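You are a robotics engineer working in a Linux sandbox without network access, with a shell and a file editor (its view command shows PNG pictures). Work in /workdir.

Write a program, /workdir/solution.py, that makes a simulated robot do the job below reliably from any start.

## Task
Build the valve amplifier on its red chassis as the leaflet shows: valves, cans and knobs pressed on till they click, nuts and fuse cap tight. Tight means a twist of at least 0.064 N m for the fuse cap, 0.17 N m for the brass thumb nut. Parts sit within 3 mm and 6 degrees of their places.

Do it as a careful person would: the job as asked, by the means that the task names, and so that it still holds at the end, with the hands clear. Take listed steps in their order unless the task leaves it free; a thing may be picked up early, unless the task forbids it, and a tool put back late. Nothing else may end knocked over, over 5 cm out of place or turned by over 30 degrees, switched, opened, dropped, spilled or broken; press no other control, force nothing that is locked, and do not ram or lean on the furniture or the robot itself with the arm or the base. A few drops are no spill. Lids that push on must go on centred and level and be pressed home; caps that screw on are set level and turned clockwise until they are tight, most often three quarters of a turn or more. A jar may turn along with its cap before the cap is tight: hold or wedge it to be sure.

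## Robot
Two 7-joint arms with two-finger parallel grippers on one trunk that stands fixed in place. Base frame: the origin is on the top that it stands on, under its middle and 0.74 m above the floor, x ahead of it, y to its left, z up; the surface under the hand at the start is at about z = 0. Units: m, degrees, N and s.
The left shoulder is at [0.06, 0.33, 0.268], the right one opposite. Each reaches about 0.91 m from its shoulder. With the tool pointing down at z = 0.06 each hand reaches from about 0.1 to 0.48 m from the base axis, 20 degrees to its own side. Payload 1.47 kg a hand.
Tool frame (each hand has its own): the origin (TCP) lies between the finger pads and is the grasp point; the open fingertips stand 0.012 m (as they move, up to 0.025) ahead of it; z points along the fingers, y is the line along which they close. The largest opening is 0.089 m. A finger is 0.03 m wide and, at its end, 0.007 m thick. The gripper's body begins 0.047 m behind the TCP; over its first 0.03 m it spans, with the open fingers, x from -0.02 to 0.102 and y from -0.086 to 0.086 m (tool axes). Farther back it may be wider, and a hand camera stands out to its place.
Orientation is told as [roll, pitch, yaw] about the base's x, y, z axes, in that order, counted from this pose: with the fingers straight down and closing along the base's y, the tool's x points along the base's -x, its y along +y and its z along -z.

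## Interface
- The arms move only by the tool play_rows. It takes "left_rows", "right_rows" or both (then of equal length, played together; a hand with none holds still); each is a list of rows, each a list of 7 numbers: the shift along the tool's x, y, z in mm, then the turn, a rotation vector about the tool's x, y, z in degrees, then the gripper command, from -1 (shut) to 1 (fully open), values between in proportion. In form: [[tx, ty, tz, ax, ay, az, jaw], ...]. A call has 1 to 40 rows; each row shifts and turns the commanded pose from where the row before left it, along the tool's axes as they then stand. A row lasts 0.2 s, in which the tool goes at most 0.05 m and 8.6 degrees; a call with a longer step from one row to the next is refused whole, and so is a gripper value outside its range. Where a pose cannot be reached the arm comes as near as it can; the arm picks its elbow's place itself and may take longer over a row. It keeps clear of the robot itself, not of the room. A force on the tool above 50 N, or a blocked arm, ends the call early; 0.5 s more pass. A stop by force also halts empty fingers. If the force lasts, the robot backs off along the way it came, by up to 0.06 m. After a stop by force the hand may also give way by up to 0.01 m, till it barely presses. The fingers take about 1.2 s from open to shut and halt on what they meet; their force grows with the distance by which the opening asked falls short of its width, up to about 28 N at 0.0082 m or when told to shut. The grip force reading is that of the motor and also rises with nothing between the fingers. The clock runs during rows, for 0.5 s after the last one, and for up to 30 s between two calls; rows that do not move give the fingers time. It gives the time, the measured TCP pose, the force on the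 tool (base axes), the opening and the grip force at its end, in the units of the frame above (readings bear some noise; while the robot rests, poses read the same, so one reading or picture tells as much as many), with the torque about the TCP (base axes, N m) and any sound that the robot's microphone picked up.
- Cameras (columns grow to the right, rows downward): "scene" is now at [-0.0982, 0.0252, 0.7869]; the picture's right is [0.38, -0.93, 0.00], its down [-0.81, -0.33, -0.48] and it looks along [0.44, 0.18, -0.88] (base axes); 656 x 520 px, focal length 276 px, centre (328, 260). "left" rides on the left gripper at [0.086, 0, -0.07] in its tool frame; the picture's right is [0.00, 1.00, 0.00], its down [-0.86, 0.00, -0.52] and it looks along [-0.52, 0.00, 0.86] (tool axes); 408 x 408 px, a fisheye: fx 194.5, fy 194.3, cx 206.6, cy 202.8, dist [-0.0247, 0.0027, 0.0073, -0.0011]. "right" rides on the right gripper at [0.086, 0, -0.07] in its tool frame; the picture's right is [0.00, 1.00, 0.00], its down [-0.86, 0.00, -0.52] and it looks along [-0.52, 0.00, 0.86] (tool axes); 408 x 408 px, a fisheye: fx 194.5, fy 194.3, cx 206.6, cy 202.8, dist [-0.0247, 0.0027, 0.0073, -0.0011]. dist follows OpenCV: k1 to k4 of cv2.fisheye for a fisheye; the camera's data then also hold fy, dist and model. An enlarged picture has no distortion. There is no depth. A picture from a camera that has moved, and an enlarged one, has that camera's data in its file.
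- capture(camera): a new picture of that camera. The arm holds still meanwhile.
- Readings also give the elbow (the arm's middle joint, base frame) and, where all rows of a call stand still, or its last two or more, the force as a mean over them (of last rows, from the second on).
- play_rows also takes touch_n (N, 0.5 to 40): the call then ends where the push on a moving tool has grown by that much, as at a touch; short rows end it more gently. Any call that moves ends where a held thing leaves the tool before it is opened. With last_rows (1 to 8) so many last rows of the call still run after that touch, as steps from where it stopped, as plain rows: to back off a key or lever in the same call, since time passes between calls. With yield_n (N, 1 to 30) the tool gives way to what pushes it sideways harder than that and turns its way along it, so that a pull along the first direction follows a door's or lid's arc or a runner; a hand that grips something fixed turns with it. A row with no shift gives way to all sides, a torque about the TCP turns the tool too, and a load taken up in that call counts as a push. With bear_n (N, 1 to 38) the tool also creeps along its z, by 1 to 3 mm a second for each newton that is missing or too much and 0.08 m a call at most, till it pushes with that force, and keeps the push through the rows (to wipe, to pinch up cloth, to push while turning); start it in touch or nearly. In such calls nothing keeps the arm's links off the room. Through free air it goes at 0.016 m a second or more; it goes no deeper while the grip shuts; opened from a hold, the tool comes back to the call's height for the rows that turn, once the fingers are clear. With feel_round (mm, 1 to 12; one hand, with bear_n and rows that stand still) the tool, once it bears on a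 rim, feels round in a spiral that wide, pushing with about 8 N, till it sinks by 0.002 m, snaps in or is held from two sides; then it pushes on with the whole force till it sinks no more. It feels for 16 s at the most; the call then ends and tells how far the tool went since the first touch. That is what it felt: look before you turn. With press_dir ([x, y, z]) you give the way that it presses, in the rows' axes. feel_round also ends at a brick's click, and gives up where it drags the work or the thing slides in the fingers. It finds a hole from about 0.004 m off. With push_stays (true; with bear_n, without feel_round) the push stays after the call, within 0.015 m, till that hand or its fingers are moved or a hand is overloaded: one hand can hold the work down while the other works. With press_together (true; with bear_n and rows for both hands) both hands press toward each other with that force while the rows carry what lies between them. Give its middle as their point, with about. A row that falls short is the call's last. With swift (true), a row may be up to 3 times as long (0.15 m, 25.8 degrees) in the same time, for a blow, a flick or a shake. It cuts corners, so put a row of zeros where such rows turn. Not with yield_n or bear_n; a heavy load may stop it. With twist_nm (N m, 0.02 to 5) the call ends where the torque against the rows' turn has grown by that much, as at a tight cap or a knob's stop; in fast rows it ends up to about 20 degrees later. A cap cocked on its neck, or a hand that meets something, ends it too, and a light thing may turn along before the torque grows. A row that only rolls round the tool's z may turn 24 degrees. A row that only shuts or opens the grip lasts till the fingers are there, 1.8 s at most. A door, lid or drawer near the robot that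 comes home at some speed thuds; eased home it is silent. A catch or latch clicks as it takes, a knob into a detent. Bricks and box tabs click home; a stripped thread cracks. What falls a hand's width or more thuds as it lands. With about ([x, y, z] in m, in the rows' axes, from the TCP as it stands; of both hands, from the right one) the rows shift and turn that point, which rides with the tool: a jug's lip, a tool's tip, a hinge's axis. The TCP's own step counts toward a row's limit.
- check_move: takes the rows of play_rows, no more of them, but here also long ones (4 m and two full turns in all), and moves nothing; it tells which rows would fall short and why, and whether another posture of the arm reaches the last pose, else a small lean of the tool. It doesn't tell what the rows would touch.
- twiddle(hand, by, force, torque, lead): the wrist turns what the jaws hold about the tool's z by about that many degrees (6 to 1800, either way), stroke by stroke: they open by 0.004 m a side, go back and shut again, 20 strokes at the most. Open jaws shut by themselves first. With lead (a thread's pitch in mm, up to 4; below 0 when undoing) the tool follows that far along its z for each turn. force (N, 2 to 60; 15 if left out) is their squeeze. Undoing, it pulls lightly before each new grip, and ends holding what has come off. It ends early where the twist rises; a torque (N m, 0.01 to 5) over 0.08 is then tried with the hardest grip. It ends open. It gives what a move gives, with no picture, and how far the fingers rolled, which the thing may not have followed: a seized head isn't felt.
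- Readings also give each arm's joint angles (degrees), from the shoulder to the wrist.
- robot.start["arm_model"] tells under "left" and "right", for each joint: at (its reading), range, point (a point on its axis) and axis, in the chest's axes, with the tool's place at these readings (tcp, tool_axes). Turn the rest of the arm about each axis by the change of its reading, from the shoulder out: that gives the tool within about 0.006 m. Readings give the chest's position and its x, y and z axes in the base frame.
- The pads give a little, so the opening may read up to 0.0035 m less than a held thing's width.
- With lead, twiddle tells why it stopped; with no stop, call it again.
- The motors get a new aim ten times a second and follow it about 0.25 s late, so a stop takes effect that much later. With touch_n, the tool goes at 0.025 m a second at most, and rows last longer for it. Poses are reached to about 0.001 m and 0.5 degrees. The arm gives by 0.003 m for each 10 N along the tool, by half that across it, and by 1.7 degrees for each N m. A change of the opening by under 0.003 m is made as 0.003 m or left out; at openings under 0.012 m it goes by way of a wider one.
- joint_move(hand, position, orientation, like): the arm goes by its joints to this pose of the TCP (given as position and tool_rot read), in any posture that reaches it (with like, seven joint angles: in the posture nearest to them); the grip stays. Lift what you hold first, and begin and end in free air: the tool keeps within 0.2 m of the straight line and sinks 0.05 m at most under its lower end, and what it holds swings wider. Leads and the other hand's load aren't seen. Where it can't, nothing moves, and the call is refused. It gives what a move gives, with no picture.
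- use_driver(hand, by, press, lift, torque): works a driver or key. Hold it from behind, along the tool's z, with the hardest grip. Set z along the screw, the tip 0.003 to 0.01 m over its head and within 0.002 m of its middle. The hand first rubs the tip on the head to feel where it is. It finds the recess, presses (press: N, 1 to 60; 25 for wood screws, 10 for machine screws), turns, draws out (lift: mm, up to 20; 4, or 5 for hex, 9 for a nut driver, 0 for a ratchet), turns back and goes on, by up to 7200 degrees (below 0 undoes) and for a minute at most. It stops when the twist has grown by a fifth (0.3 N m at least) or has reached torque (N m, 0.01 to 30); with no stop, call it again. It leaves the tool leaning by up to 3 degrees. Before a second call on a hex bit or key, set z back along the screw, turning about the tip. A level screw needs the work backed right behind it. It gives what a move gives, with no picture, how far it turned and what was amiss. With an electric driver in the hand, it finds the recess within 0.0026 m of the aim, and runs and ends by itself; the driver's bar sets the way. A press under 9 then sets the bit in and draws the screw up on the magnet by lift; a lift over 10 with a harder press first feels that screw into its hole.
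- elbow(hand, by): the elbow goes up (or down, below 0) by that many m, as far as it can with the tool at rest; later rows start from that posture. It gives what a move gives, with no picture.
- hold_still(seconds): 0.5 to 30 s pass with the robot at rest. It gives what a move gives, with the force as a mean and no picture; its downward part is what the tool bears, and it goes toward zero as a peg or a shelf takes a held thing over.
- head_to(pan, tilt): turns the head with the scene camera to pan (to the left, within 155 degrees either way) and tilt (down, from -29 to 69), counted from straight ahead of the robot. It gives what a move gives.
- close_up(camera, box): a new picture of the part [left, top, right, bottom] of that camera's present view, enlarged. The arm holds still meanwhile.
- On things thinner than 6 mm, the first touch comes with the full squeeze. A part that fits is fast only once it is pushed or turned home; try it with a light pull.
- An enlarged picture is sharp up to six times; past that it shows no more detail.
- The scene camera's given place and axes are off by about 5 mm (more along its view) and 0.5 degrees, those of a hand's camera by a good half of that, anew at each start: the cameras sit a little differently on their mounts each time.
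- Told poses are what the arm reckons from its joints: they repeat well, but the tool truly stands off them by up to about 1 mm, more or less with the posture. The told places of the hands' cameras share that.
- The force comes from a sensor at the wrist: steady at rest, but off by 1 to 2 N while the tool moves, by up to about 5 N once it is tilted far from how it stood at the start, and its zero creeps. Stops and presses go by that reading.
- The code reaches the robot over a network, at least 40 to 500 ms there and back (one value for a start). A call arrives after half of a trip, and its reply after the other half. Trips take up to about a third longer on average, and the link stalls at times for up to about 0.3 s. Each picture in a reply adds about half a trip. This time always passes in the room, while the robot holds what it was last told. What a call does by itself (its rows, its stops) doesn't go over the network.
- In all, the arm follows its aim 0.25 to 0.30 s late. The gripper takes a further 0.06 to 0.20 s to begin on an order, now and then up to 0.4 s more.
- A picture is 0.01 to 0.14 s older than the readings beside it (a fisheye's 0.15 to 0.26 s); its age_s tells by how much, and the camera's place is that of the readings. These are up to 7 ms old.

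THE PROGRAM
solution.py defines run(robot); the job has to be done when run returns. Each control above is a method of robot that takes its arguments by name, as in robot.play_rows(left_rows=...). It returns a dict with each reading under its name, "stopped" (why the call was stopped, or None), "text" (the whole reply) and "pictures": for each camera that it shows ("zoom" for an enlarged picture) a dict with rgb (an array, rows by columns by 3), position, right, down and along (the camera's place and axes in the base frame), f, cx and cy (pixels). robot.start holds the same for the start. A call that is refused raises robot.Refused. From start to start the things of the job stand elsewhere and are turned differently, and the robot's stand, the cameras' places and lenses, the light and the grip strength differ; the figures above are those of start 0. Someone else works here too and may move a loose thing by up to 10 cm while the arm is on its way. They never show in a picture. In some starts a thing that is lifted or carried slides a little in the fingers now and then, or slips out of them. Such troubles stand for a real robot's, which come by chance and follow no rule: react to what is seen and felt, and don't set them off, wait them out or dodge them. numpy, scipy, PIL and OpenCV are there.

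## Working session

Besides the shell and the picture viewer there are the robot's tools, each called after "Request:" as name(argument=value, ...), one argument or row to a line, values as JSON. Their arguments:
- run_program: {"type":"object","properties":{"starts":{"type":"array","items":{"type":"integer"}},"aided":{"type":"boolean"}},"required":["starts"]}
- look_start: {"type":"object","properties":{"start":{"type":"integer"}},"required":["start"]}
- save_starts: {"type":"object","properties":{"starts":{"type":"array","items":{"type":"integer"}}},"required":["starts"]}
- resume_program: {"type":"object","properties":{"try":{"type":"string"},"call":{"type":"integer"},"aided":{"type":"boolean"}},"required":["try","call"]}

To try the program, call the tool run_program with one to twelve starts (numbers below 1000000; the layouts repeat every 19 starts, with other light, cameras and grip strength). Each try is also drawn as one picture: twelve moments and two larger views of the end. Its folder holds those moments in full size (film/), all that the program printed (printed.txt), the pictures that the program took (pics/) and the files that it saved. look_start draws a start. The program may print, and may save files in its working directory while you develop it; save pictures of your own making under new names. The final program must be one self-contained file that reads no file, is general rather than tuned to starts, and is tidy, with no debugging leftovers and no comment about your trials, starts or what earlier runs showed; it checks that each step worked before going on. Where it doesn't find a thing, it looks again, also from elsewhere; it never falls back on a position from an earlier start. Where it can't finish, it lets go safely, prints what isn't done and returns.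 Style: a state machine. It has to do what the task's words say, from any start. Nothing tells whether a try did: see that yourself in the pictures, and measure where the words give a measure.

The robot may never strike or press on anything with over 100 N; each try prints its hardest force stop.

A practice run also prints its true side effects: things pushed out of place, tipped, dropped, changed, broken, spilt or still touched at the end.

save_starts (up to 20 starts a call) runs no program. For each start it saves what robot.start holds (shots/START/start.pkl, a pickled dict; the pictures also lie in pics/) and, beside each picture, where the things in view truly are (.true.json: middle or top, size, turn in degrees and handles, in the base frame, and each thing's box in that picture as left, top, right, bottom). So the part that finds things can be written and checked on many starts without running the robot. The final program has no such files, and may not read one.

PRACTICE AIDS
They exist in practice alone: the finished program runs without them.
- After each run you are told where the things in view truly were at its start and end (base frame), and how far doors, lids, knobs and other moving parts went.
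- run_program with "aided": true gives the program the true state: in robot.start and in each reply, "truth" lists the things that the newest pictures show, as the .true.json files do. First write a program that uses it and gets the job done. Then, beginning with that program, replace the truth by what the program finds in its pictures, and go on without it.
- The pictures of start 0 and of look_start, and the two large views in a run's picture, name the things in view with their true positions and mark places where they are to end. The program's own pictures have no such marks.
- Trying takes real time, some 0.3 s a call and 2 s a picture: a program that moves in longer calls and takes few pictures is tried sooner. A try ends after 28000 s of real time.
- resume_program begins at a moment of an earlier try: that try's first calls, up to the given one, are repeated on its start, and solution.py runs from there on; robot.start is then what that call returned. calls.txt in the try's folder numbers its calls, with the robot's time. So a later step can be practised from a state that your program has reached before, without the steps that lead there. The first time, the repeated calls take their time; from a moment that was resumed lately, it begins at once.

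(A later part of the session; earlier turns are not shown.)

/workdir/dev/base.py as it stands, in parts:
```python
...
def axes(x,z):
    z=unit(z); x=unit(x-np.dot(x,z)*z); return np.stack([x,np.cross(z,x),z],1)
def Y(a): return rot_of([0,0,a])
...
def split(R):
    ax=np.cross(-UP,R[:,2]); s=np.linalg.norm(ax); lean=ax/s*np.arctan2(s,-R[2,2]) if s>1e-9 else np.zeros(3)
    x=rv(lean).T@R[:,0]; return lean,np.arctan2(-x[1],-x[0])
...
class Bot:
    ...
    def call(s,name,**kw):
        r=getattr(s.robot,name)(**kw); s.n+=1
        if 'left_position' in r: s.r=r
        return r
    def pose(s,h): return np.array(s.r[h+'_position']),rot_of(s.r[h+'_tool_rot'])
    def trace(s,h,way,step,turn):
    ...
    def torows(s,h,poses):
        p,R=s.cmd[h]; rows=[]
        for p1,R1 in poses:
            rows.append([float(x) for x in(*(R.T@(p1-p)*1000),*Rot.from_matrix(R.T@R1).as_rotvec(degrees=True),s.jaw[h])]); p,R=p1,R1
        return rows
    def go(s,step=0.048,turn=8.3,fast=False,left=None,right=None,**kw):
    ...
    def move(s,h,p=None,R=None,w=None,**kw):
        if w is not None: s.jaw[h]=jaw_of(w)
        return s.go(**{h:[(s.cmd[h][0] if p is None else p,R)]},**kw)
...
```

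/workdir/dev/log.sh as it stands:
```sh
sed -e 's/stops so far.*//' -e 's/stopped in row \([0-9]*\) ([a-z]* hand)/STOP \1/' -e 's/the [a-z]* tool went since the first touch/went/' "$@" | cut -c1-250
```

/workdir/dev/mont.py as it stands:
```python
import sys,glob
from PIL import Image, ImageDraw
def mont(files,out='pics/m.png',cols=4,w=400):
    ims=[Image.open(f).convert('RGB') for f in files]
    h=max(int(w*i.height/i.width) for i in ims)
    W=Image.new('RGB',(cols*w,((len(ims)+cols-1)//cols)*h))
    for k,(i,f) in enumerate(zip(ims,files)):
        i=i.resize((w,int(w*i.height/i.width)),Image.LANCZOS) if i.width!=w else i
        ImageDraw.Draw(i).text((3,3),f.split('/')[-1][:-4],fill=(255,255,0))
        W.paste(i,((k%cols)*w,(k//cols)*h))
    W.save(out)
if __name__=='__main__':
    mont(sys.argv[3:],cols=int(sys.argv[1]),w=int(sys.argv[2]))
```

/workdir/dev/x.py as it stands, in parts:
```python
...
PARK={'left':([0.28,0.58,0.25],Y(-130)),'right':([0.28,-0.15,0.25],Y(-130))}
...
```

Request:
run_program(
  starts=[5,24,43,62],
  aided=true,
)

```text
start 5: the program crashed; ended at 16 s after 11 calls; force stops 0; side effects: va small1 is still touched; picture: runs/010_start5/film.png
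truly, at the start (base frame, m): amplifier chassis middle [0.275, 0.225, 0.077], turned -90.0 degrees; fuse middle [0.23, 0.01, 0.025], turned -90.0 degrees; valve guard middle [0.375, -0.07, 0.02], turned -90.0 degrees; small valve middle [0.318, 0.461, 0.019], turned -171.0 degrees; screening can middle [0.284, 0.377, 0.014], turned -90.0 degrees; power valve middle [0.305, 0.01, 0.053], turned -90.0 degrees; small valve middle [0.399, 0.409, 0.02], turned -167.0 degrees; screening can middle [0.323, 0.581, 0.023], turned 68.0 degrees; power valve middle [0.305, -0.07, 0.053], turned -90.0 degrees; rectifier valve middle [0.293, -0.122, 0.024], turned 21.0 degrees; cream knob middle [0.221, 0.503, 0.019], turned -80.0 degrees; cream knob middle [0.179, 0.6, 0.014], turned -36.0 degrees; cream knob middle [0.234, 0.396, 0.019], turned 85.0 degrees; fuse cap middle [0.253, -0.073, 0.021], turned -85.0 degrees; brass thumb nut middle [0.255, -0.199, 0.016], turned -16.0 degrees; brass thumb nut middle [0.079, -0.127, 0.007], turned 168.0 degrees
truly, at the end (base frame, m): amplifier chassis middle [0.275, 0.225, 0.077], turned -90.0 degrees; fuse middle [0.23, 0.01, 0.025], turned -90.0 degrees; valve guard middle [0.375, -0.07, 0.02], turned -90.0 degrees; small valve middle [0.318, 0.461, 0.019], turned -171.0 degrees; screening can middle [0.284, 0.377, 0.014], turned -90.0 degrees; power valve middle [0.305, 0.01, 0.053], turned -90.0 degrees; small valve middle [0.31, 0.02, 0.23], turned 97.0 degrees; screening can middle [0.323, 0.581, 0.023], turned 68.0 degrees; power valve middle [0.305, -0.07, 0.053], turned -90.0 degrees; rectifier valve middle [0.293, -0.122, 0.024], turned 21.0 degrees; cream knob middle [0.221, 0.503, 0.019], turned -80.0 degrees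; cream knob middle [0.179, 0.6, 0.014], turned -36.0 degrees; cream knob middle [0.234, 0.396, 0.019], turned 85.0 degrees; fuse cap middle [0.253, -0.073, 0.021], turned -85.0 degrees; brass thumb nut middle [0.255, -0.199, 0.016], turned -16.0 degrees; brass thumb nut middle [0.079, -0.127, 0.007], turned 168.0 degrees
4 gripped t 6.8 l [394.8, 422.6, 40.1] [-0.1, -0.2, -76.6] F [0.4, 0.1, 0.2] T [-0.01, 0.07, 0.01] w 0.0207 28.0
7 stationA t 10.9 l [309.3, 44.2, 234.3] [-0.1, -45.1, -89.8] F [0.6, -1.0, -0.1] T [0.11, 0.07, -0.07] w 0.0207 27.6
7 stationB t 10.9 r [310.9, -38.9, 288.9] [-44.8, 0.0, -179.8] F [-0.2, 0.4, 0.1] T [-0.07, -0.03, -0.03] w 0.0366 0.1
[16.1, -34.6, 15.1, 156.6, 65.7, 52.0, 79.5] [29.4, -37.1, 2.8, 151.6, 52.5, 51.6, 2.7]
8 in t 11.9 r [308.8, -1.5, 252.2] [-44.9, 0.0, -179.8] F [-0.4, 0.3, 0.3] T [-0.08, -0.06, -0.05] w 0.0366 0.1
9 Bgrip t 13.3 r [308.7, -1.8, 251.9] [-44.8, 0.1, -179.8] F [-0.2, -0.4, 0.1] T [-0.32, -0.03, -0.18] w 0.0207 28.2
9  t 13.3 l [309.5, 44.7, 234.5] [-0.1, -45.1, -89.7] F [0.5, 0.0, 0.9] T [0.31, 0.05, 0.06] w 0.0207 28.5
10 Aopen t 14.9 r [308.7, -1.6, 252.0] [-44.9, 0.0, -179.8] F [-0.3, 0.1, 0.4] T [-0.07, -0.04, -0.04] w 0.0207 27.1
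Traceback (most recent call last):
  File "solution.py", line 161, in run
    b.go(fast=True,left=[(PARK['left'][0]+[0,-0.2,0],Y(180)),PARK['left']]); R=Y(90)
    ~~~~^^^^^^^^^^^^^^^^^^^^^^^^^^^^^^^^^^^^^^^^^^^^^^^^^^^^^^^^^^^^^^^^^^^
  File "solution.py", line 49, in go
    T={h:s.trace(h,w,step,turn) for h,w in(('left',left),('right',right)) if w}
         ~~~~~~~^^^^^^^^^^^^^^^
  File "solution.py", line 35, in trace
    a,b=param(h,p,R),param(h,p1,R1)
                     ~~~~~^^^^^^^^^
  File "solution.py", line 19, in param
    lean,yaw=split(R); w=(p-0.2*R[:,2])[:2]-BASE[h]; mid=np.arctan2(w[1],w[0])-np.pi
                          ~^~~~~~~~~~~
ValueError: operands could not be broadcast together with shapes (6,) (3,)

start 24: the program ran to its end; ended at 85 s after 58 calls; force stops 0; side effects: none; picture: runs/010_start24/film.png
truly, at the start (base frame, m): amplifier chassis middle [0.275, 0.225, 0.077], turned -90.0 degrees; fuse middle [0.23, 0.01, 0.025], turned -90.0 degrees; valve guard middle [0.375, -0.07, 0.02], turned -90.0 degrees; small valve middle [0.318, 0.461, 0.019], turned -171.0 degrees; screening can middle [0.284, 0.377, 0.014], turned -90.0 degrees; power valve middle [0.305, 0.01, 0.053], turned -90.0 degrees; small valve middle [0.399, 0.409, 0.02], turned -167.0 degrees; screening can middle [0.323, 0.581, 0.023], turned 68.0 degrees; power valve middle [0.305, -0.07, 0.053], turned -90.0 degrees; rectifier valve middle [0.293, -0.122, 0.024], turned 21.0 degrees; cream knob middle [0.221, 0.503, 0.019], turned -80.0 degrees; cream knob middle [0.179, 0.6, 0.014], turned -36.0 degrees; cream knob middle [0.234, 0.396, 0.019], turned 85.0 degrees; fuse cap middle [0.253, -0.073, 0.021], turned -85.0 degrees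; brass thumb nut middle [0.255, -0.199, 0.016], turned -16.0 degrees; brass thumb nut middle [0.079, -0.127, 0.007], turned 168.0 degrees
truly, at the end (base frame, m): amplifier chassis middle [0.275, 0.225, 0.077], turned -90.0 degrees; fuse middle [0.23, 0.01, 0.025], turned -90.0 degrees; valve guard middle [0.243, 0.218, 0.062], turned -92.0 degrees; small valve middle [0.318, 0.461, 0.019], turned -171.0 degrees; screening can middle [0.284, 0.377, 0.014], turned -90.0 degrees; power valve middle [0.305, 0.01, 0.053], turned -90.0 degrees; small valve middle [0.399, 0.409, 0.02], turned -167.0 degrees; screening can middle [0.323, 0.581, 0.023], turned 68.0 degrees; power valve middle [0.271, 0.148, 0.088], turned -90.0 degrees; rectifier valve middle [0.293, -0.123, 0.024], turned -34.0 degrees; cream knob middle [0.221, 0.503, 0.019], turned -80.0 degrees; cream knob middle [0.179, 0.6, 0.014], turned -36.0 degrees; cream knob middle [0.234, 0.396, 0.019], turned 85.0 degrees; fuse cap middle [0.257, -0.075, 0.02], turned -18.0 degrees; brass thumb nut middle [0.27, 0.106, 0.152], turned -90.0 degrees; brass thumb nut middle [0.079, -0.127, 0.007], turned 168.0 degrees
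172.8] [0.1, 0.1, -160.1] F [-1.4, -1.9, 4.9] T [-0.03, -0.01, 0.03] w 0.024 28.0
   truth [('brass thu', [0.27, 0.106, 0.153], -77.0, 0), ('brass thu', [0.079, -0.127, 0.007], 168.0, 0)]
37 turn t 60.1 r [270.3, 105.9, 172.3] [-0.3, -0.2, 99.8] F [-0.3, -0.6, 3.1] T [-0.02, 0.01, 0.03] w 0.024 27.8
   truth [('brass thu', [0.27, 0.106, 0.153], -177.0, 0), ('brass thu', [0.079, -0.127, 0.007], 168.0, 0)]
40 turn t 64.5 r [269.7, 106.2, 171.2] [0.0, -0.3, 30.3] F [-0.2, 0.3, 0.1] T [-0.04, -0.03, 0.0] w 0.036 0.1
41  t 65.9 r [270.0, 105.8, 171.2] [0.0, -0.3, 30.2] F [0.1, 0.1, 0.2] T [-0.03, -0.03, -0.01] w 0.0228 27.9
42 turn t 73.6 r [270.3, 105.8, 170.4] [0.0, 0.1, 149.8] F [-0.9, -0.7, 3.1] T [-0.01, -0.03, 0.02] w 0.0228 28.6
   truth [('brass thu', [0.27, 0.106, 0.152], -55.0, 0), ('brass thu', [0.079, -0.127, 0.007], 168.0, 0)]
44 turn t 74.5 r [270.2, 105.8, 170.4] [-0.1, 0.3, 146.9] F [-0.7, -0.8, 3.1] T [-0.05, -0.02, 0.03] w 0.0228 28.2
45 turn t 75.3 r [270.3, 105.8, 170.4] [-0.1, 0.1, 143.9] F [-0.9, -1.0, 3.6] T [-0.06, -0.03, 0.03] w 0.0228 28.2
46 turn t 76.0 r [270.3, 105.8, 170.4] [0.0, 0.1, 140.8] F [-0.8, -0.8, 3.2] T [-0.08, -0.06, 0.04] w 0.0228 28.2
47 turn t 76.8 r [270.4, 105.8, 170.4] [-0.2, 0.2, 138.1] F [-0.3, -1.0, 3.4] T [0.0, 0.0, 0.03] w 0.0228 28.0
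48 turn t 77.5 r [270.4, 105.8, 170.4] [-0.2, 0.2, 135.0] F [-0.7, -1.4, 3.0] T [0.02, -0.06, 0.03] w 0.0228 27.9
49 turn t 78.3 r [270.4, 105.8, 170.4] [-0.2, 0.2, 131.9] F [0.0, -1.2, 3.2] T [-0.01, 0.01, 0.03] w 0.0228 28.0
50 turn t 79.1 r [270.4, 105.8, 170.4] [-0.2, 0.3, 129.3] F [-0.4, -1.1, 3.0] T [0.01, -0.04, 0.03] w 0.0228 27.5
51 turn t 79.8 r [270.4, 105.7, 170.4] [-0.2, 0.0, 125.9] F [-0.2, -0.8, 3.1] T [-0.05, -0.02, 0.03] w 0.0228 27.3
52 turn t 80.6 r [270.4, 105.7, 170.4] [-0.2, 0.0, 123.1] F [-0.6, -1.1, 3.0] T [-0.02, -0.05, 0.03] w 0.0228 28.5
53 turn t 81.4 r [270.4, 105.7, 170.4] [-0.2, 0.0, 120.0] F [-0.7, -0.9, 3.0] T [-0.04, -0.06, 0.03] w 0.0228 27.8
54 turn t 82.1 r [270.4, 105.7, 170.3] [-0.2, 0.0, 117.0] F [-0.6, -0.9, 3.2] T [-0.03, -0.02, 0.02] w 0.0228 28.1
55 turn t 82.9 r [270.4, 105.7, 170.3] [-0.2, 0.0, 114.1] F [-0.9, -1.0, 3.2] T [-0.01, -0.05, 0.03] w 0.0228 27.8
   truth [('amplifier', [0.275, 0.225, 0.077], -90.0, 0), ('brass thu', [0.27, 0.106, 0.152], -90.0, 0), ('brass thu', [0.079, -0.127, 0.007], 168.0, 0)]
57 open t 84.2 r [270.4, 105.9, 169.3] [-0.2, 0.0, 114.1] F [0.0, -0.3, 0.3] T [0.04, 0.0, 0.01] w 0.0503 0.1
147.9547827243805

start 43: the program ran to its end; ended at 98 s after 58 calls; force stops 0; side effects: va guard is still touched; picture: runs/010_start43/film.png
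truly, at the start (base frame, m): amplifier chassis middle [0.275, 0.225, 0.077], turned -90.0 degrees; fuse middle [0.23, 0.01, 0.025], turned -90.0 degrees; valve guard middle [0.375, -0.07, 0.02], turned -90.0 degrees; small valve middle [0.318, 0.461, 0.019], turned -171.0 degrees; screening can middle [0.284, 0.377, 0.014], turned -90.0 degrees; power valve middle [0.305, 0.01, 0.053], turned -90.0 degrees; small valve middle [0.399, 0.409, 0.02], turned -167.0 degrees; screening can middle [0.323, 0.581, 0.023], turned 68.0 degrees; power valve middle [0.305, -0.07, 0.053], turned -90.0 degrees; rectifier valve middle [0.293, -0.122, 0.024], turned 21.0 degrees; cream knob middle [0.221, 0.503, 0.019], turned -80.0 degrees; cream knob middle [0.179, 0.6, 0.014], turned -36.0 degrees; cream knob middle [0.234, 0.396, 0.019], turned 85.0 degrees; fuse cap middle [0.253, -0.073, 0.021], turned -85.0 degrees; brass thumb nut middle [0.255, -0.199, 0.016], turned -16.0 degrees; brass thumb nut middle [0.079, -0.127, 0.007], turned 168.0 degrees
truly, at the end (base frame, m): amplifier chassis middle [0.275, 0.225, 0.077], turned -90.0 degrees; fuse middle [0.216, 0.135, 0.061], turned 0.0 degrees; valve guard middle [0.271, 0.224, 0.138], turned -90.0 degrees; small valve middle [0.318, 0.461, 0.019], turned -171.0 degrees; screening can middle [0.284, 0.377, 0.014], turned -90.0 degrees; power valve middle [0.304, 0.009, 0.053], turned -90.0 degrees; small valve middle [0.399, 0.409, 0.02], turned -167.0 degrees; screening can middle [0.323, 0.581, 0.023], turned 68.0 degrees; power valve middle [0.27, 0.148, 0.088], turned -90.0 degrees; rectifier valve middle [0.291, -0.119, 0.024], turned 104.0 degrees; cream knob middle [0.221, 0.503, 0.019], turned -80.0 degrees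; cream knob middle [0.179, 0.6, 0.014], turned -36.0 degrees; cream knob middle [0.234, 0.396, 0.019], turned 85.0 degrees; fuse cap middle [0.216, 0.135, 0.069], turned 64.0 degrees; brass thumb nut middle [0.255, -0.2, 0.016], turned -16.0 degrees; brass thumb nut middle [0.079, -0.127, 0.007], turned 168.0 degrees
[0.1, 0.1, -89.9] F [0.0, 0.1, 0.0] T [-0.01, 0.0, 0.01] w 0.0496 0.1
27 gripped t 45.9 r [229.8, 9.2, 56.0] [0.0, -0.1, -90.4] F [-0.8, 0.1, -0.1] T [-0.02, -0.03, 0.0] w 0.0064 27.3
31  t 51.7 r [217.3, 135.1, 107.7] [0.0, -0.1, -0.1] F [0.2, 0.1, 0.1] T [-0.02, 0.01, 0.0] w 0.0064 27.3
32 feel t 56.1 r [216.9, 136.3, 91.3] [-0.5, 0.6, 0.0] F [-0.2, 0.0, 0.4] T [-0.05, 0.02, 0.0] w 0.0064 27.2 the right tool went since the first touch: [-0.0006, 0.0001, -0.0142] stopped in row 3 (right hand): it sank and bears again, or is held from two sides
33 open t 57.3 r [216.9, 136.3, 91.2] [-0.5, 0.6, 0.0] F [0.0, 0.0, -0.1] T [-0.01, 0.0, 0.0] w 0.016 0.0
39 gripped t 67.6 r [244.0, -88.5, 39.7] [0.0, 0.1, 77.6] F [0.0, 0.0, 0.1] T [-0.01, -0.01, 0.0] w 0.0216 28.0
42 stationA t 72.4 r [309.5, -35.5, 242.0] [-0.3, -45.1, 90.2] F [0.0, -0.2, -0.3] T [0.04, 0.0, -0.01] w 0.0216 27.3
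42 stationB t 72.4 l [310.0, 38.2, 289.4] [45.0, -0.2, 179.9] F [0.0, 0.4, 1.3] T [0.07, 0.0, 0.0] w 0.0392 0.1
[21.7, -37.4, 8.9, 151.1, 56.6, 55.2, 0.1] [-0.3, -38.3, 29.3, 154.4, 72.0, 61.1, 77.3]
43 in t 73.5 l [309.1, 8.6, 258.2] [45.1, -0.2, -180.0] F [-0.1, 0.3, 1.3] T [0.09, -0.01, 0.01] w 0.0392 0.0
44 Bgrip t 75.0 l [309.1, 7.4, 258.1] [45.2, -0.1, -180.0] F [-0.2, -1.3, 2.3] T [0.22, 0.01, 0.11] w 0.0228 27.7
44  t 75.0 r [309.4, -34.9, 241.4] [-0.2, -45.0, 90.2] F [0.4, 1.6, -1.4] T [-0.19, 0.01, -0.12] w 0.0216 28.1
45 Aopen t 76.3 l [309.1, 7.9, 258.3] [45.1, -0.1, -180.0] F [-0.1, 0.1, 1.0] T [0.1, -0.01, 0.01] w 0.0228 28.4
50  t 86.6 l [216.7, 134.2, 122.4] [0.3, 0.2, -0.3] F [-0.3, -0.1, 0.1] T [0.01, -0.05, 0.01] w 0.0228 27.9
51  t 88.9 l [217.1, 134.2, 99.9] [0.3, 0.2, -0.3] F [-0.1, 0.3, 0.9] T [-0.02, -0.02, 0.0] w 0.0228 27.8 stopped in row 8 (left hand): touch
52 feel t 93.2 l [217.4, 135.2, 94.0] [-0.4, 0.3, -0.2] F [0.6, -0.5, 0.6] T [0.01, -0.05, 0.0] w 0.0228 28.0 the left tool went since the first touch: [-0.0002, 0.0017, -0.0058] stopped in row 3 (left hand): it sank and bears again, or is held from two sides
   truth [('fuse', [0.216, 0.135, 0.061], 0.0, 0), ('fuse cap', [0.216, 0.135, 0.069], 64.0, 0)]
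54  t 94.7 l [217.4, 135.3, 93.9] [-0.3, 0.3, -0.2] F [-0.3, -0.2, 0.0] T [0.02, -0.03, 0.0] w 0.0312 0.0
   truth [('fuse cap', [0.216, 0.135, 0.069], 64.0, 0)]
57 turn t 97.9 l [216.1, 136.3, 93.1] [-0.2, 0.3, -26.8] F [-0.2, -0.1, 0.2] T [0.02, -0.03, 0.0] w 0.0312 0.1 stopped in row 11 (left hand): the torque grew by the amount asked
155.7101469039917

start 62: the program ran to its end; ended at 120 s after 72 calls; force stops 1, the hardest at 50 N; side effects: va chassis is still touched; picture: runs/010_start62/film.png
truly, at the start (base frame, m): amplifier chassis middle [0.275, 0.225, 0.077], turned -90.0 degrees; fuse middle [0.23, 0.01, 0.025], turned -90.0 degrees; valve guard middle [0.375, -0.07, 0.02], turned -90.0 degrees; small valve middle [0.318, 0.461, 0.019], turned -171.0 degrees; screening can middle [0.284, 0.377, 0.014], turned -90.0 degrees; power valve middle [0.305, 0.01, 0.053], turned -90.0 degrees; small valve middle [0.399, 0.409, 0.02], turned -167.0 degrees; screening can middle [0.323, 0.581, 0.023], turned 68.0 degrees; power valve middle [0.305, -0.07, 0.053], turned -90.0 degrees; rectifier valve middle [0.293, -0.122, 0.024], turned 21.0 degrees; cream knob middle [0.221, 0.503, 0.019], turned -80.0 degrees; cream knob middle [0.179, 0.6, 0.014], turned -36.0 degrees; cream knob middle [0.234, 0.396, 0.019], turned 85.0 degrees; fuse cap middle [0.253, -0.073, 0.021], turned -85.0 degrees; brass thumb nut middle [0.255, -0.199, 0.016], turned -16.0 degrees; brass thumb nut middle [0.079, -0.127, 0.007], turned 168.0 degrees
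truly, at the end (base frame, m): amplifier chassis middle [0.275, 0.225, 0.077], turned -90.0 degrees; fuse middle [0.229, 0.009, 0.025], turned -90.0 degrees; valve guard middle [0.27, 0.224, 0.138], turned -90.0 degrees; small valve middle [0.318, 0.461, 0.019], turned -171.0 degrees; screening can middle [0.284, 0.377, 0.014], turned -90.0 degrees; power valve middle [0.305, 0.01, 0.053], turned -90.0 degrees; small valve middle [0.399, 0.409, 0.02], turned -167.0 degrees; screening can middle [0.323, 0.581, 0.023], turned 68.0 degrees; power valve middle [0.27, 0.147, 0.088], turned -90.0 degrees; rectifier valve middle [0.293, -0.123, 0.024], turned -35.0 degrees; cream knob middle [0.218, 0.215, 0.058], turned 16.0 degrees; cream knob middle [0.179, 0.6, 0.014], turned -36.0 degrees; cream knob middle [0.234, 0.396, 0.019], turned 85.0 degrees; fuse cap middle [0.248, -0.073, 0.02], turned 171.0 degrees; brass thumb nut middle [0.331, 0.028, 0.016], turned 66.0 degrees; brass thumb nut middle [0.079, -0.127, 0.007], turned 168.0 degrees
6  t 80.9 l [329.5, 45.4, 267.1] [-51.5, 88.4, 38.1] F [-0.5, -0.4, -1.0] T [-0.14, 0.01, 0.08] w 0.0 20.6 the left forearm leant on something, up to 6 N hardest press of base, trunk or arm so far: 52 N stops so far: 3
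56  t 80.9 r [329.3, -32.4, 250.0] [-89.9, -0.2, -180.0] F [-0.3, 0.8, -0.9] T [0.12, 0.01, -0.07] w 0.0239 28.2 the left forearm leant on something, up to 6 N hardest press of base, trunk or arm so far: 52 N stops so far: 3
58  t 83.0 l [329.5, 45.5, 267.0] [-51.0, 88.4, 38.6] F [-0.6, -0.4, -0.4] T [-0.09, 0.02, 0.1] w 0.0 20.7 the left forearm leant on something, up to 6 N hardest press of base, trunk or arm so far: 52 N stops so far: 3
63  t 88.9 l [270.8, 106.6, 188.6] [-0.2, -0.4, -44.8] F [-0.2, 0.1, 0.3] T [0.0, -0.02, 0.0] w 0.0 20.9 hardest press of base, trunk or arm so far: 52 N stops so far: 3
64 feel t 106.7 l [273.1, 106.8, 177.6] [-0.4, -0.3, -44.9] F [-4.0, 1.4, 7.6] T [0.07, 0.11, 0.0] w 0.0 20.9 the left tool went since the first touch: [0.0028, 0.0005, 0.0] hardest press of base, trunk or arm so far: 52 N stops so far: 3
   truth [('brass thu', [0.331, 0.028, 0.016], 66.0, 180), ('brass thu', [0.079, -0.127, 0.007], 168.0, 0)]
66 turn t 108.2 l [274.4, 107.2, 177.3] [0.3, -0.9, -108.0] F [0.2, -1.9, 9.0] T [-0.01, 0.05, -0.03] w 0.0 20.2 left hand out of reach, approached as far as the arm can: row 4 (row 4: joint 2, 7 at its end (1 is at the shoulder); short by 0.0 m and 12.0 degrees) the left forearm leant on something, up to 11 N hardest press of base, trunk or arm so far: 52 N stops so far: 3
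   truth [('brass thu', [0.331, 0.028, 0.016], 66.0, 180), ('brass thu', [0.079, -0.127, 0.007], 168.0, 0)]
69 turn t 112.0 l [275.9, 109.1, 177.2] [0.1, 0.5, 172.4] F [-0.2, -0.1, -0.4] T [0.02, -0.02, -0.01] w 0.0361 0.0 the left forearm leant on something, up to 8 N hardest press of base, trunk or arm so far: 52 N stops so far: 4
70  t 113.4 l [275.4, 109.0, 177.6] [0.3, 0.6, 172.3] F [0.0, -0.2, 0.0] T [0.08, 0.01, 0.0] w 0.0 22.5 hardest press of base, trunk or arm so far: 52 N stops so far: 4
71 turn t 120.2 l [273.9, 108.6, 177.7] [0.4, -1.7, -107.2] F [0.4, -0.2, 0.0] T [0.02, 0.06, 0.0] w 0.0 0.1 hardest press of base, trunk or arm so far: 52 N stops so far: 5, the hardest at 50 N stopped in row 28 (left hand): the force on the tool passed its limit at 50 N (the readings are from after the stop)
   truth [('brass thu', [0.331, 0.028, 0.016], 66.0, 180), ('brass thu', [0.079, -0.127, 0.007], 168.0, 0)]
191.10552668571472
```

```bash
cd /workdir; sed -n '4,10p' runs/010_start24/printed.txt | sh dev/log.sh; echo; head -28 runs/010_start62/printed.txt | sh dev/log.sh | grep -v -e gripped| sed -n '1,9p;15,22p'; python3 dev/mont.py 3 520 runs/010_start43/pics/*zoom.png runs/010_start62/film/08*
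```

```text
16 gripped t 26.2 r [375.2, -70.7, 36.9] [0.3, 0.2, -89.9] F [-0.5, -0.3, 0.1] T [-0.09, -0.01, -0.03] w 0.0381 27.9
21  t 33.6 r [268.1, 225.9, 172.8] [-0.2, 0.1, -90.0] F [-0.2, -0.3, -0.1] T [0.09, -0.04, 0.01] w 0.0381 27.2 STOP 3: touch
22 open t 34.8 r [268.2, 226.0, 172.7] [-0.2, 0.1, -90.0] F [-0.1, -0.1, 0.1] T [0.01, -0.01, 0.02] w 0.0503 0.1
28 gripped t 42.8 r [255.1, -199.4, 36.0] [-0.1, 0.0, -100.3] F [-0.3, 0.1, 0.5] T [0.0, 0.02, 0.0] w 0.024 27.8
32  t 48.3 r [269.8, 106.5, 181.6] [0.1, 0.1, 39.9] F [0.0, 0.2, -0.4] T [-0.04, 0.0, 0.01] w 0.024 27.7
33 feel t 53.1 r [270.3, 105.8, 173.5] [0.1, -0.4, 40.1] F [0.1, 0.2, 0.7] T [0.04, -0.01, 0.0] w 0.024 27.6 went: [0.0001, -0.0025, -0.0063] STOP 3: it sank and bears again, or is held from two sides
   truth [('brass thu', [0.27, 0.106, 0.154], 124.0, 0), ('brass thu', [0.079, -0.127, 0.007], 168.0, 0)]

9  t 13.6 l [219.6, 214.5, 92.8] [0.0, -0.1, -90.1] F [-0.3, 0.1, 0.0] T [-0.01, -0.05, 0.01] w 0.0223 27.8
10 feel t 19.0 l [218.2, 215.4, 78.4] [-0.3, 0.1, -90.3] F [-0.7, -0.3, 1.4] T [-0.03, -0.04, 0.0] w 0.0223 27.9 left hand out of reach, approached as far as the arm can: row 3 (row 3: the arm would meet the robot's body; short by 0.0 m and 0.0 degre
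   truth [('cream kno', [0.218, 0.215, 0.058], 12.0, 0), ('cream kno', [0.179, 0.6, 0.014], -36.0, 30), ('cream kno', [0.234, 0.396, 0.019], 85.0, 0)]
12 dn t 19.9 l [218.2, 215.3, 78.4] [-0.3, 0.2, -90.3] F [-2.7, 1.9, 6.7] T [0.03, -0.02, -0.01] w 0.0223 28.6
13 dn t 20.7 l [218.3, 215.3, 78.4] [-0.4, 0.2, -90.3] F [-5.9, 5.9, 15.6] T [0.07, 0.07, -0.03] w 0.0223 28.0
14 dn t 21.5 l [218.3, 215.1, 78.0] [-0.5, 0.3, -90.3] F [-8.0, 6.9, 20.3] T [0.13, 0.11, -0.03] w 0.0223 28.1
15 dn t 22.3 l [218.1, 214.6, 76.5] [-0.5, 0.3, -90.3] F [-7.7, 5.9, 20.7] T [0.18, 0.19, -0.04] w 0.0223 28.2
16 dn t 23.1 l [218.1, 214.6, 76.4] [-0.5, 0.3, -90.3] F [-7.7, 5.8, 20.6] T [0.18, 0.19, -0.03] w 0.0223 27.8
17 dn t 23.9 l [218.1, 214.6, 76.4] [-0.5, 0.3, -90.3] F [-7.7, 5.9, 20.4] T [0.14, 0.17, -0.03] w 0.0223 28.6
33 open t 46.4 r [270.8, 148.6, 125.5] [-0.3, -0.9, -89.9] F [0.1, -0.1, 0.2] T [0.02, 0.01, 0.0] w 0.0439 0.0
43  t 62.6 r [270.3, 225.1, 156.6] [0.2, -0.1, -90.0] F [0.0, -0.2, -0.5] T [0.1, 0.01, 0.01] w 0.038 28.0 STOP 5: touch
44 open t 64.0 r [270.2, 225.2, 156.6] [0.2, -0.1, -90.0] F [-0.1, 0.0, 0.0] T [0.0, 0.0, 0.0] w 0.0504 0.1
52  t 77.3 r [329.3, -32.6, 250.1] [-89.9, -0.2, -180.0] F [-0.4, 0.9, -0.9] T [0.13, 0.01, -0.09] w 0.0239 28.3 the left forearm leant on something, up to 49 N hardest press of base, trunk or arm so far: 48 N 
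52  t 77.3 l [328.7, 54.5, 267.3] [-7.5, 89.2, 81.9] F [0.0, 0.1, -1.0] T [-0.14, 0.02, 0.0] w 0.0405 0.0 the left forearm leant on something, up to 49 N hardest press of base, trunk or arm so far: 48 N 
[90.0, -96.8, -98.5, 167.3, -32.3, 14.3, -67.1] [71.3, -22.7, -57.1, 159.9, 94.2, 65.5, -60.6]
54  t 79.3 l [329.2, 45.4, 267.0] [-50.0, 88.4, 39.5] F [-0.6, -0.5, -0.7] T [-0.1, 0.01, 0.09] w 0.0405 0.0 the left forearm leant on something, up to 26 N hardest press of base, trunk or arm so far: 52 N 
56  t 80.9 l [329.5, 45.4, 267.1] [-51.5, 88.4, 38.1] F [-0.5, -0.4, -1.0] T [-0.14, 0.01, 0.08] w 0.0 20.6 the left forearm leant on something, up to 6 N hardest press of base, trunk or arm so far: 52 N 
```

View /workdir/pics/m.png

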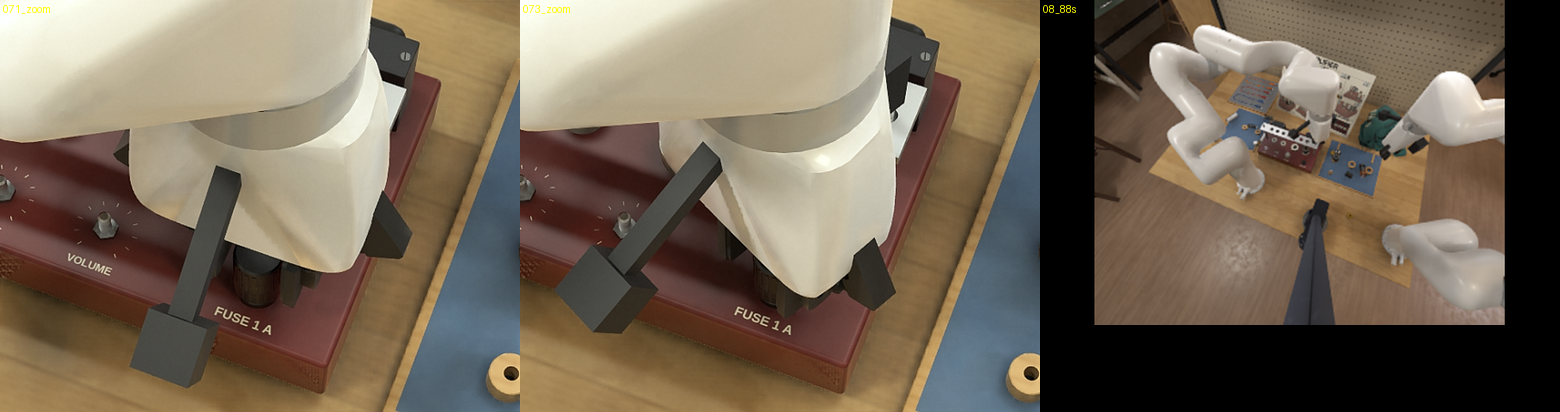

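```bash
cd /workdir; grep -h "^10 feel" runs/010_start62/printed.txt | cut -c200-
cat > dev/e5.py <<'EOF'
def J(b,h,tag):
    r=b.r; extra=[l[:150] for l in r['text'].split('\n') if not l.startswith(('left_','right_','time','chest','head pan','left joints','right joints'))]
    print(tag,r['time'],[round(x) for x in r[h+'_joint angles']],'err',round(1000*np.linalg.norm(b.pose(h)[0]-b.cmd[h][0]),1),*extra)
def chk(b,h,way):
    rows=b.torows(h,b.trace(h,way,0.04,15)); r=b.call('check_move',**{h+'_rows':rows}); return r['text'][:170]
def run(robot):
    b=Bot(robot); t0=time.time(); f=round(robot.start['pictures']['scene']['f'])
    b.go(fast=True,left=[PARK['left']],right=[PARK['right']]); h='left'; J(b,h,'park')
    if f in(339,262):
        for xy,yaw in ([((0.122,0.425),-123),((0.199,0.401),-60),((0.199,0.401),120)] if f==339 else [((0.218,0.27),0),((0.16,0.46),-30),((0.14,0.45),150)]):
            zz=0.06 if xy[1]>0.35 else 0.1
            print(chk(b,h,[(np.r_[xy,0.22],Y(yaw)),(np.r_[xy,zz],None)]))
            b.move(h,np.r_[xy,0.22],Y(yaw),w=0.04,fast=True); J(b,h,f'above {xy} {yaw}')
            b.move(h,np.r_[xy,zz]); J(b,h,'  down')
            b.move(h,np.r_[xy,0.22]); J(b,h,'  up')
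            b.go(fast=True,left=[PARK['left']]); J(b,h,'  park')
            b.call('elbow',hand=h,by=0.2); J(b,h,'  elbow')
    if f==325:
        for A,B,sg in(('right','left',1),):
          for xa,xb in(([1.,0,0],UP),(UP,[1.,0,0])):
            RA=axes(np.array(xa),[0,1,0]); RB=axes(np.array(xb),[0,-1,0]); m=np.array([0.36,0,0.27])
            b.go(fast=True,right=[(m-[0,0.04,0],RA)],left=[(m+[0,0.04,0],RB)]); J(b,A,'opp r'); J(b,B,'opp l'); print(b.r['left_elbow'],b.r['right_elbow'])
            b.call('capture',camera='scene')
            b.go(fast=True,left=[PARK['left']],right=[PARK['right']]); J(b,A,' park r'); J(b,B,' park l')
        pickle.dump(robot.start['arm_model'],open('am.pkl','wb'))
    if f==287:
        for h,xy,zs in(('right',(0.343,0.333),(0.2,0.078)),('right',(0.398,0.303),(0.2,0.078)),('right',(0.376,0.253),(0.24,0.11)),('right',(0.218,0.325),(0.22,0.078)),('right',(0.084,-0.108),(0.2,0.04)),('right',(0.1,-0.044),(0.2,0.04)),('right',(0.21,-0.268),(0.2,0.04))):
            for yaw in(-180,-90,0):
                if h=='right' and xy[1]>0.2 and yaw!=-90: continue
                print(h,xy,yaw,chk(b,h,[(np.r_[xy,zs[0]],Y(yaw)),(np.r_[xy,zs[1]],None)]))
        h='left'
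        r=b.call('joint_move',hand=h,position=[0.17,0.44,0.22],orientation=[0,0,-135],like=[-45,-20,0,140,170,-50,0]); J(b,h,'flip')
        b.cmd[h]=b.pose(h); b.move(h,[0.14,0.45,0.06],w=0.04); J(b,h,'down'); b.move(h,[0.14,0.45,0.22]); J(b,h,'up')
    print(time.time()-t0)
EOF
cat dev/base.py dev/x.py dev/e5.py > solution.py
```

```text
meet the robot's body; short by 0.0 m and 0.0 degrees) the left tool went since the first touch: [-0.0022, 0.0017, -0.0125] heard: snap stopped in row 3 (left hand): it sank and bears again, or is held from two sides
```

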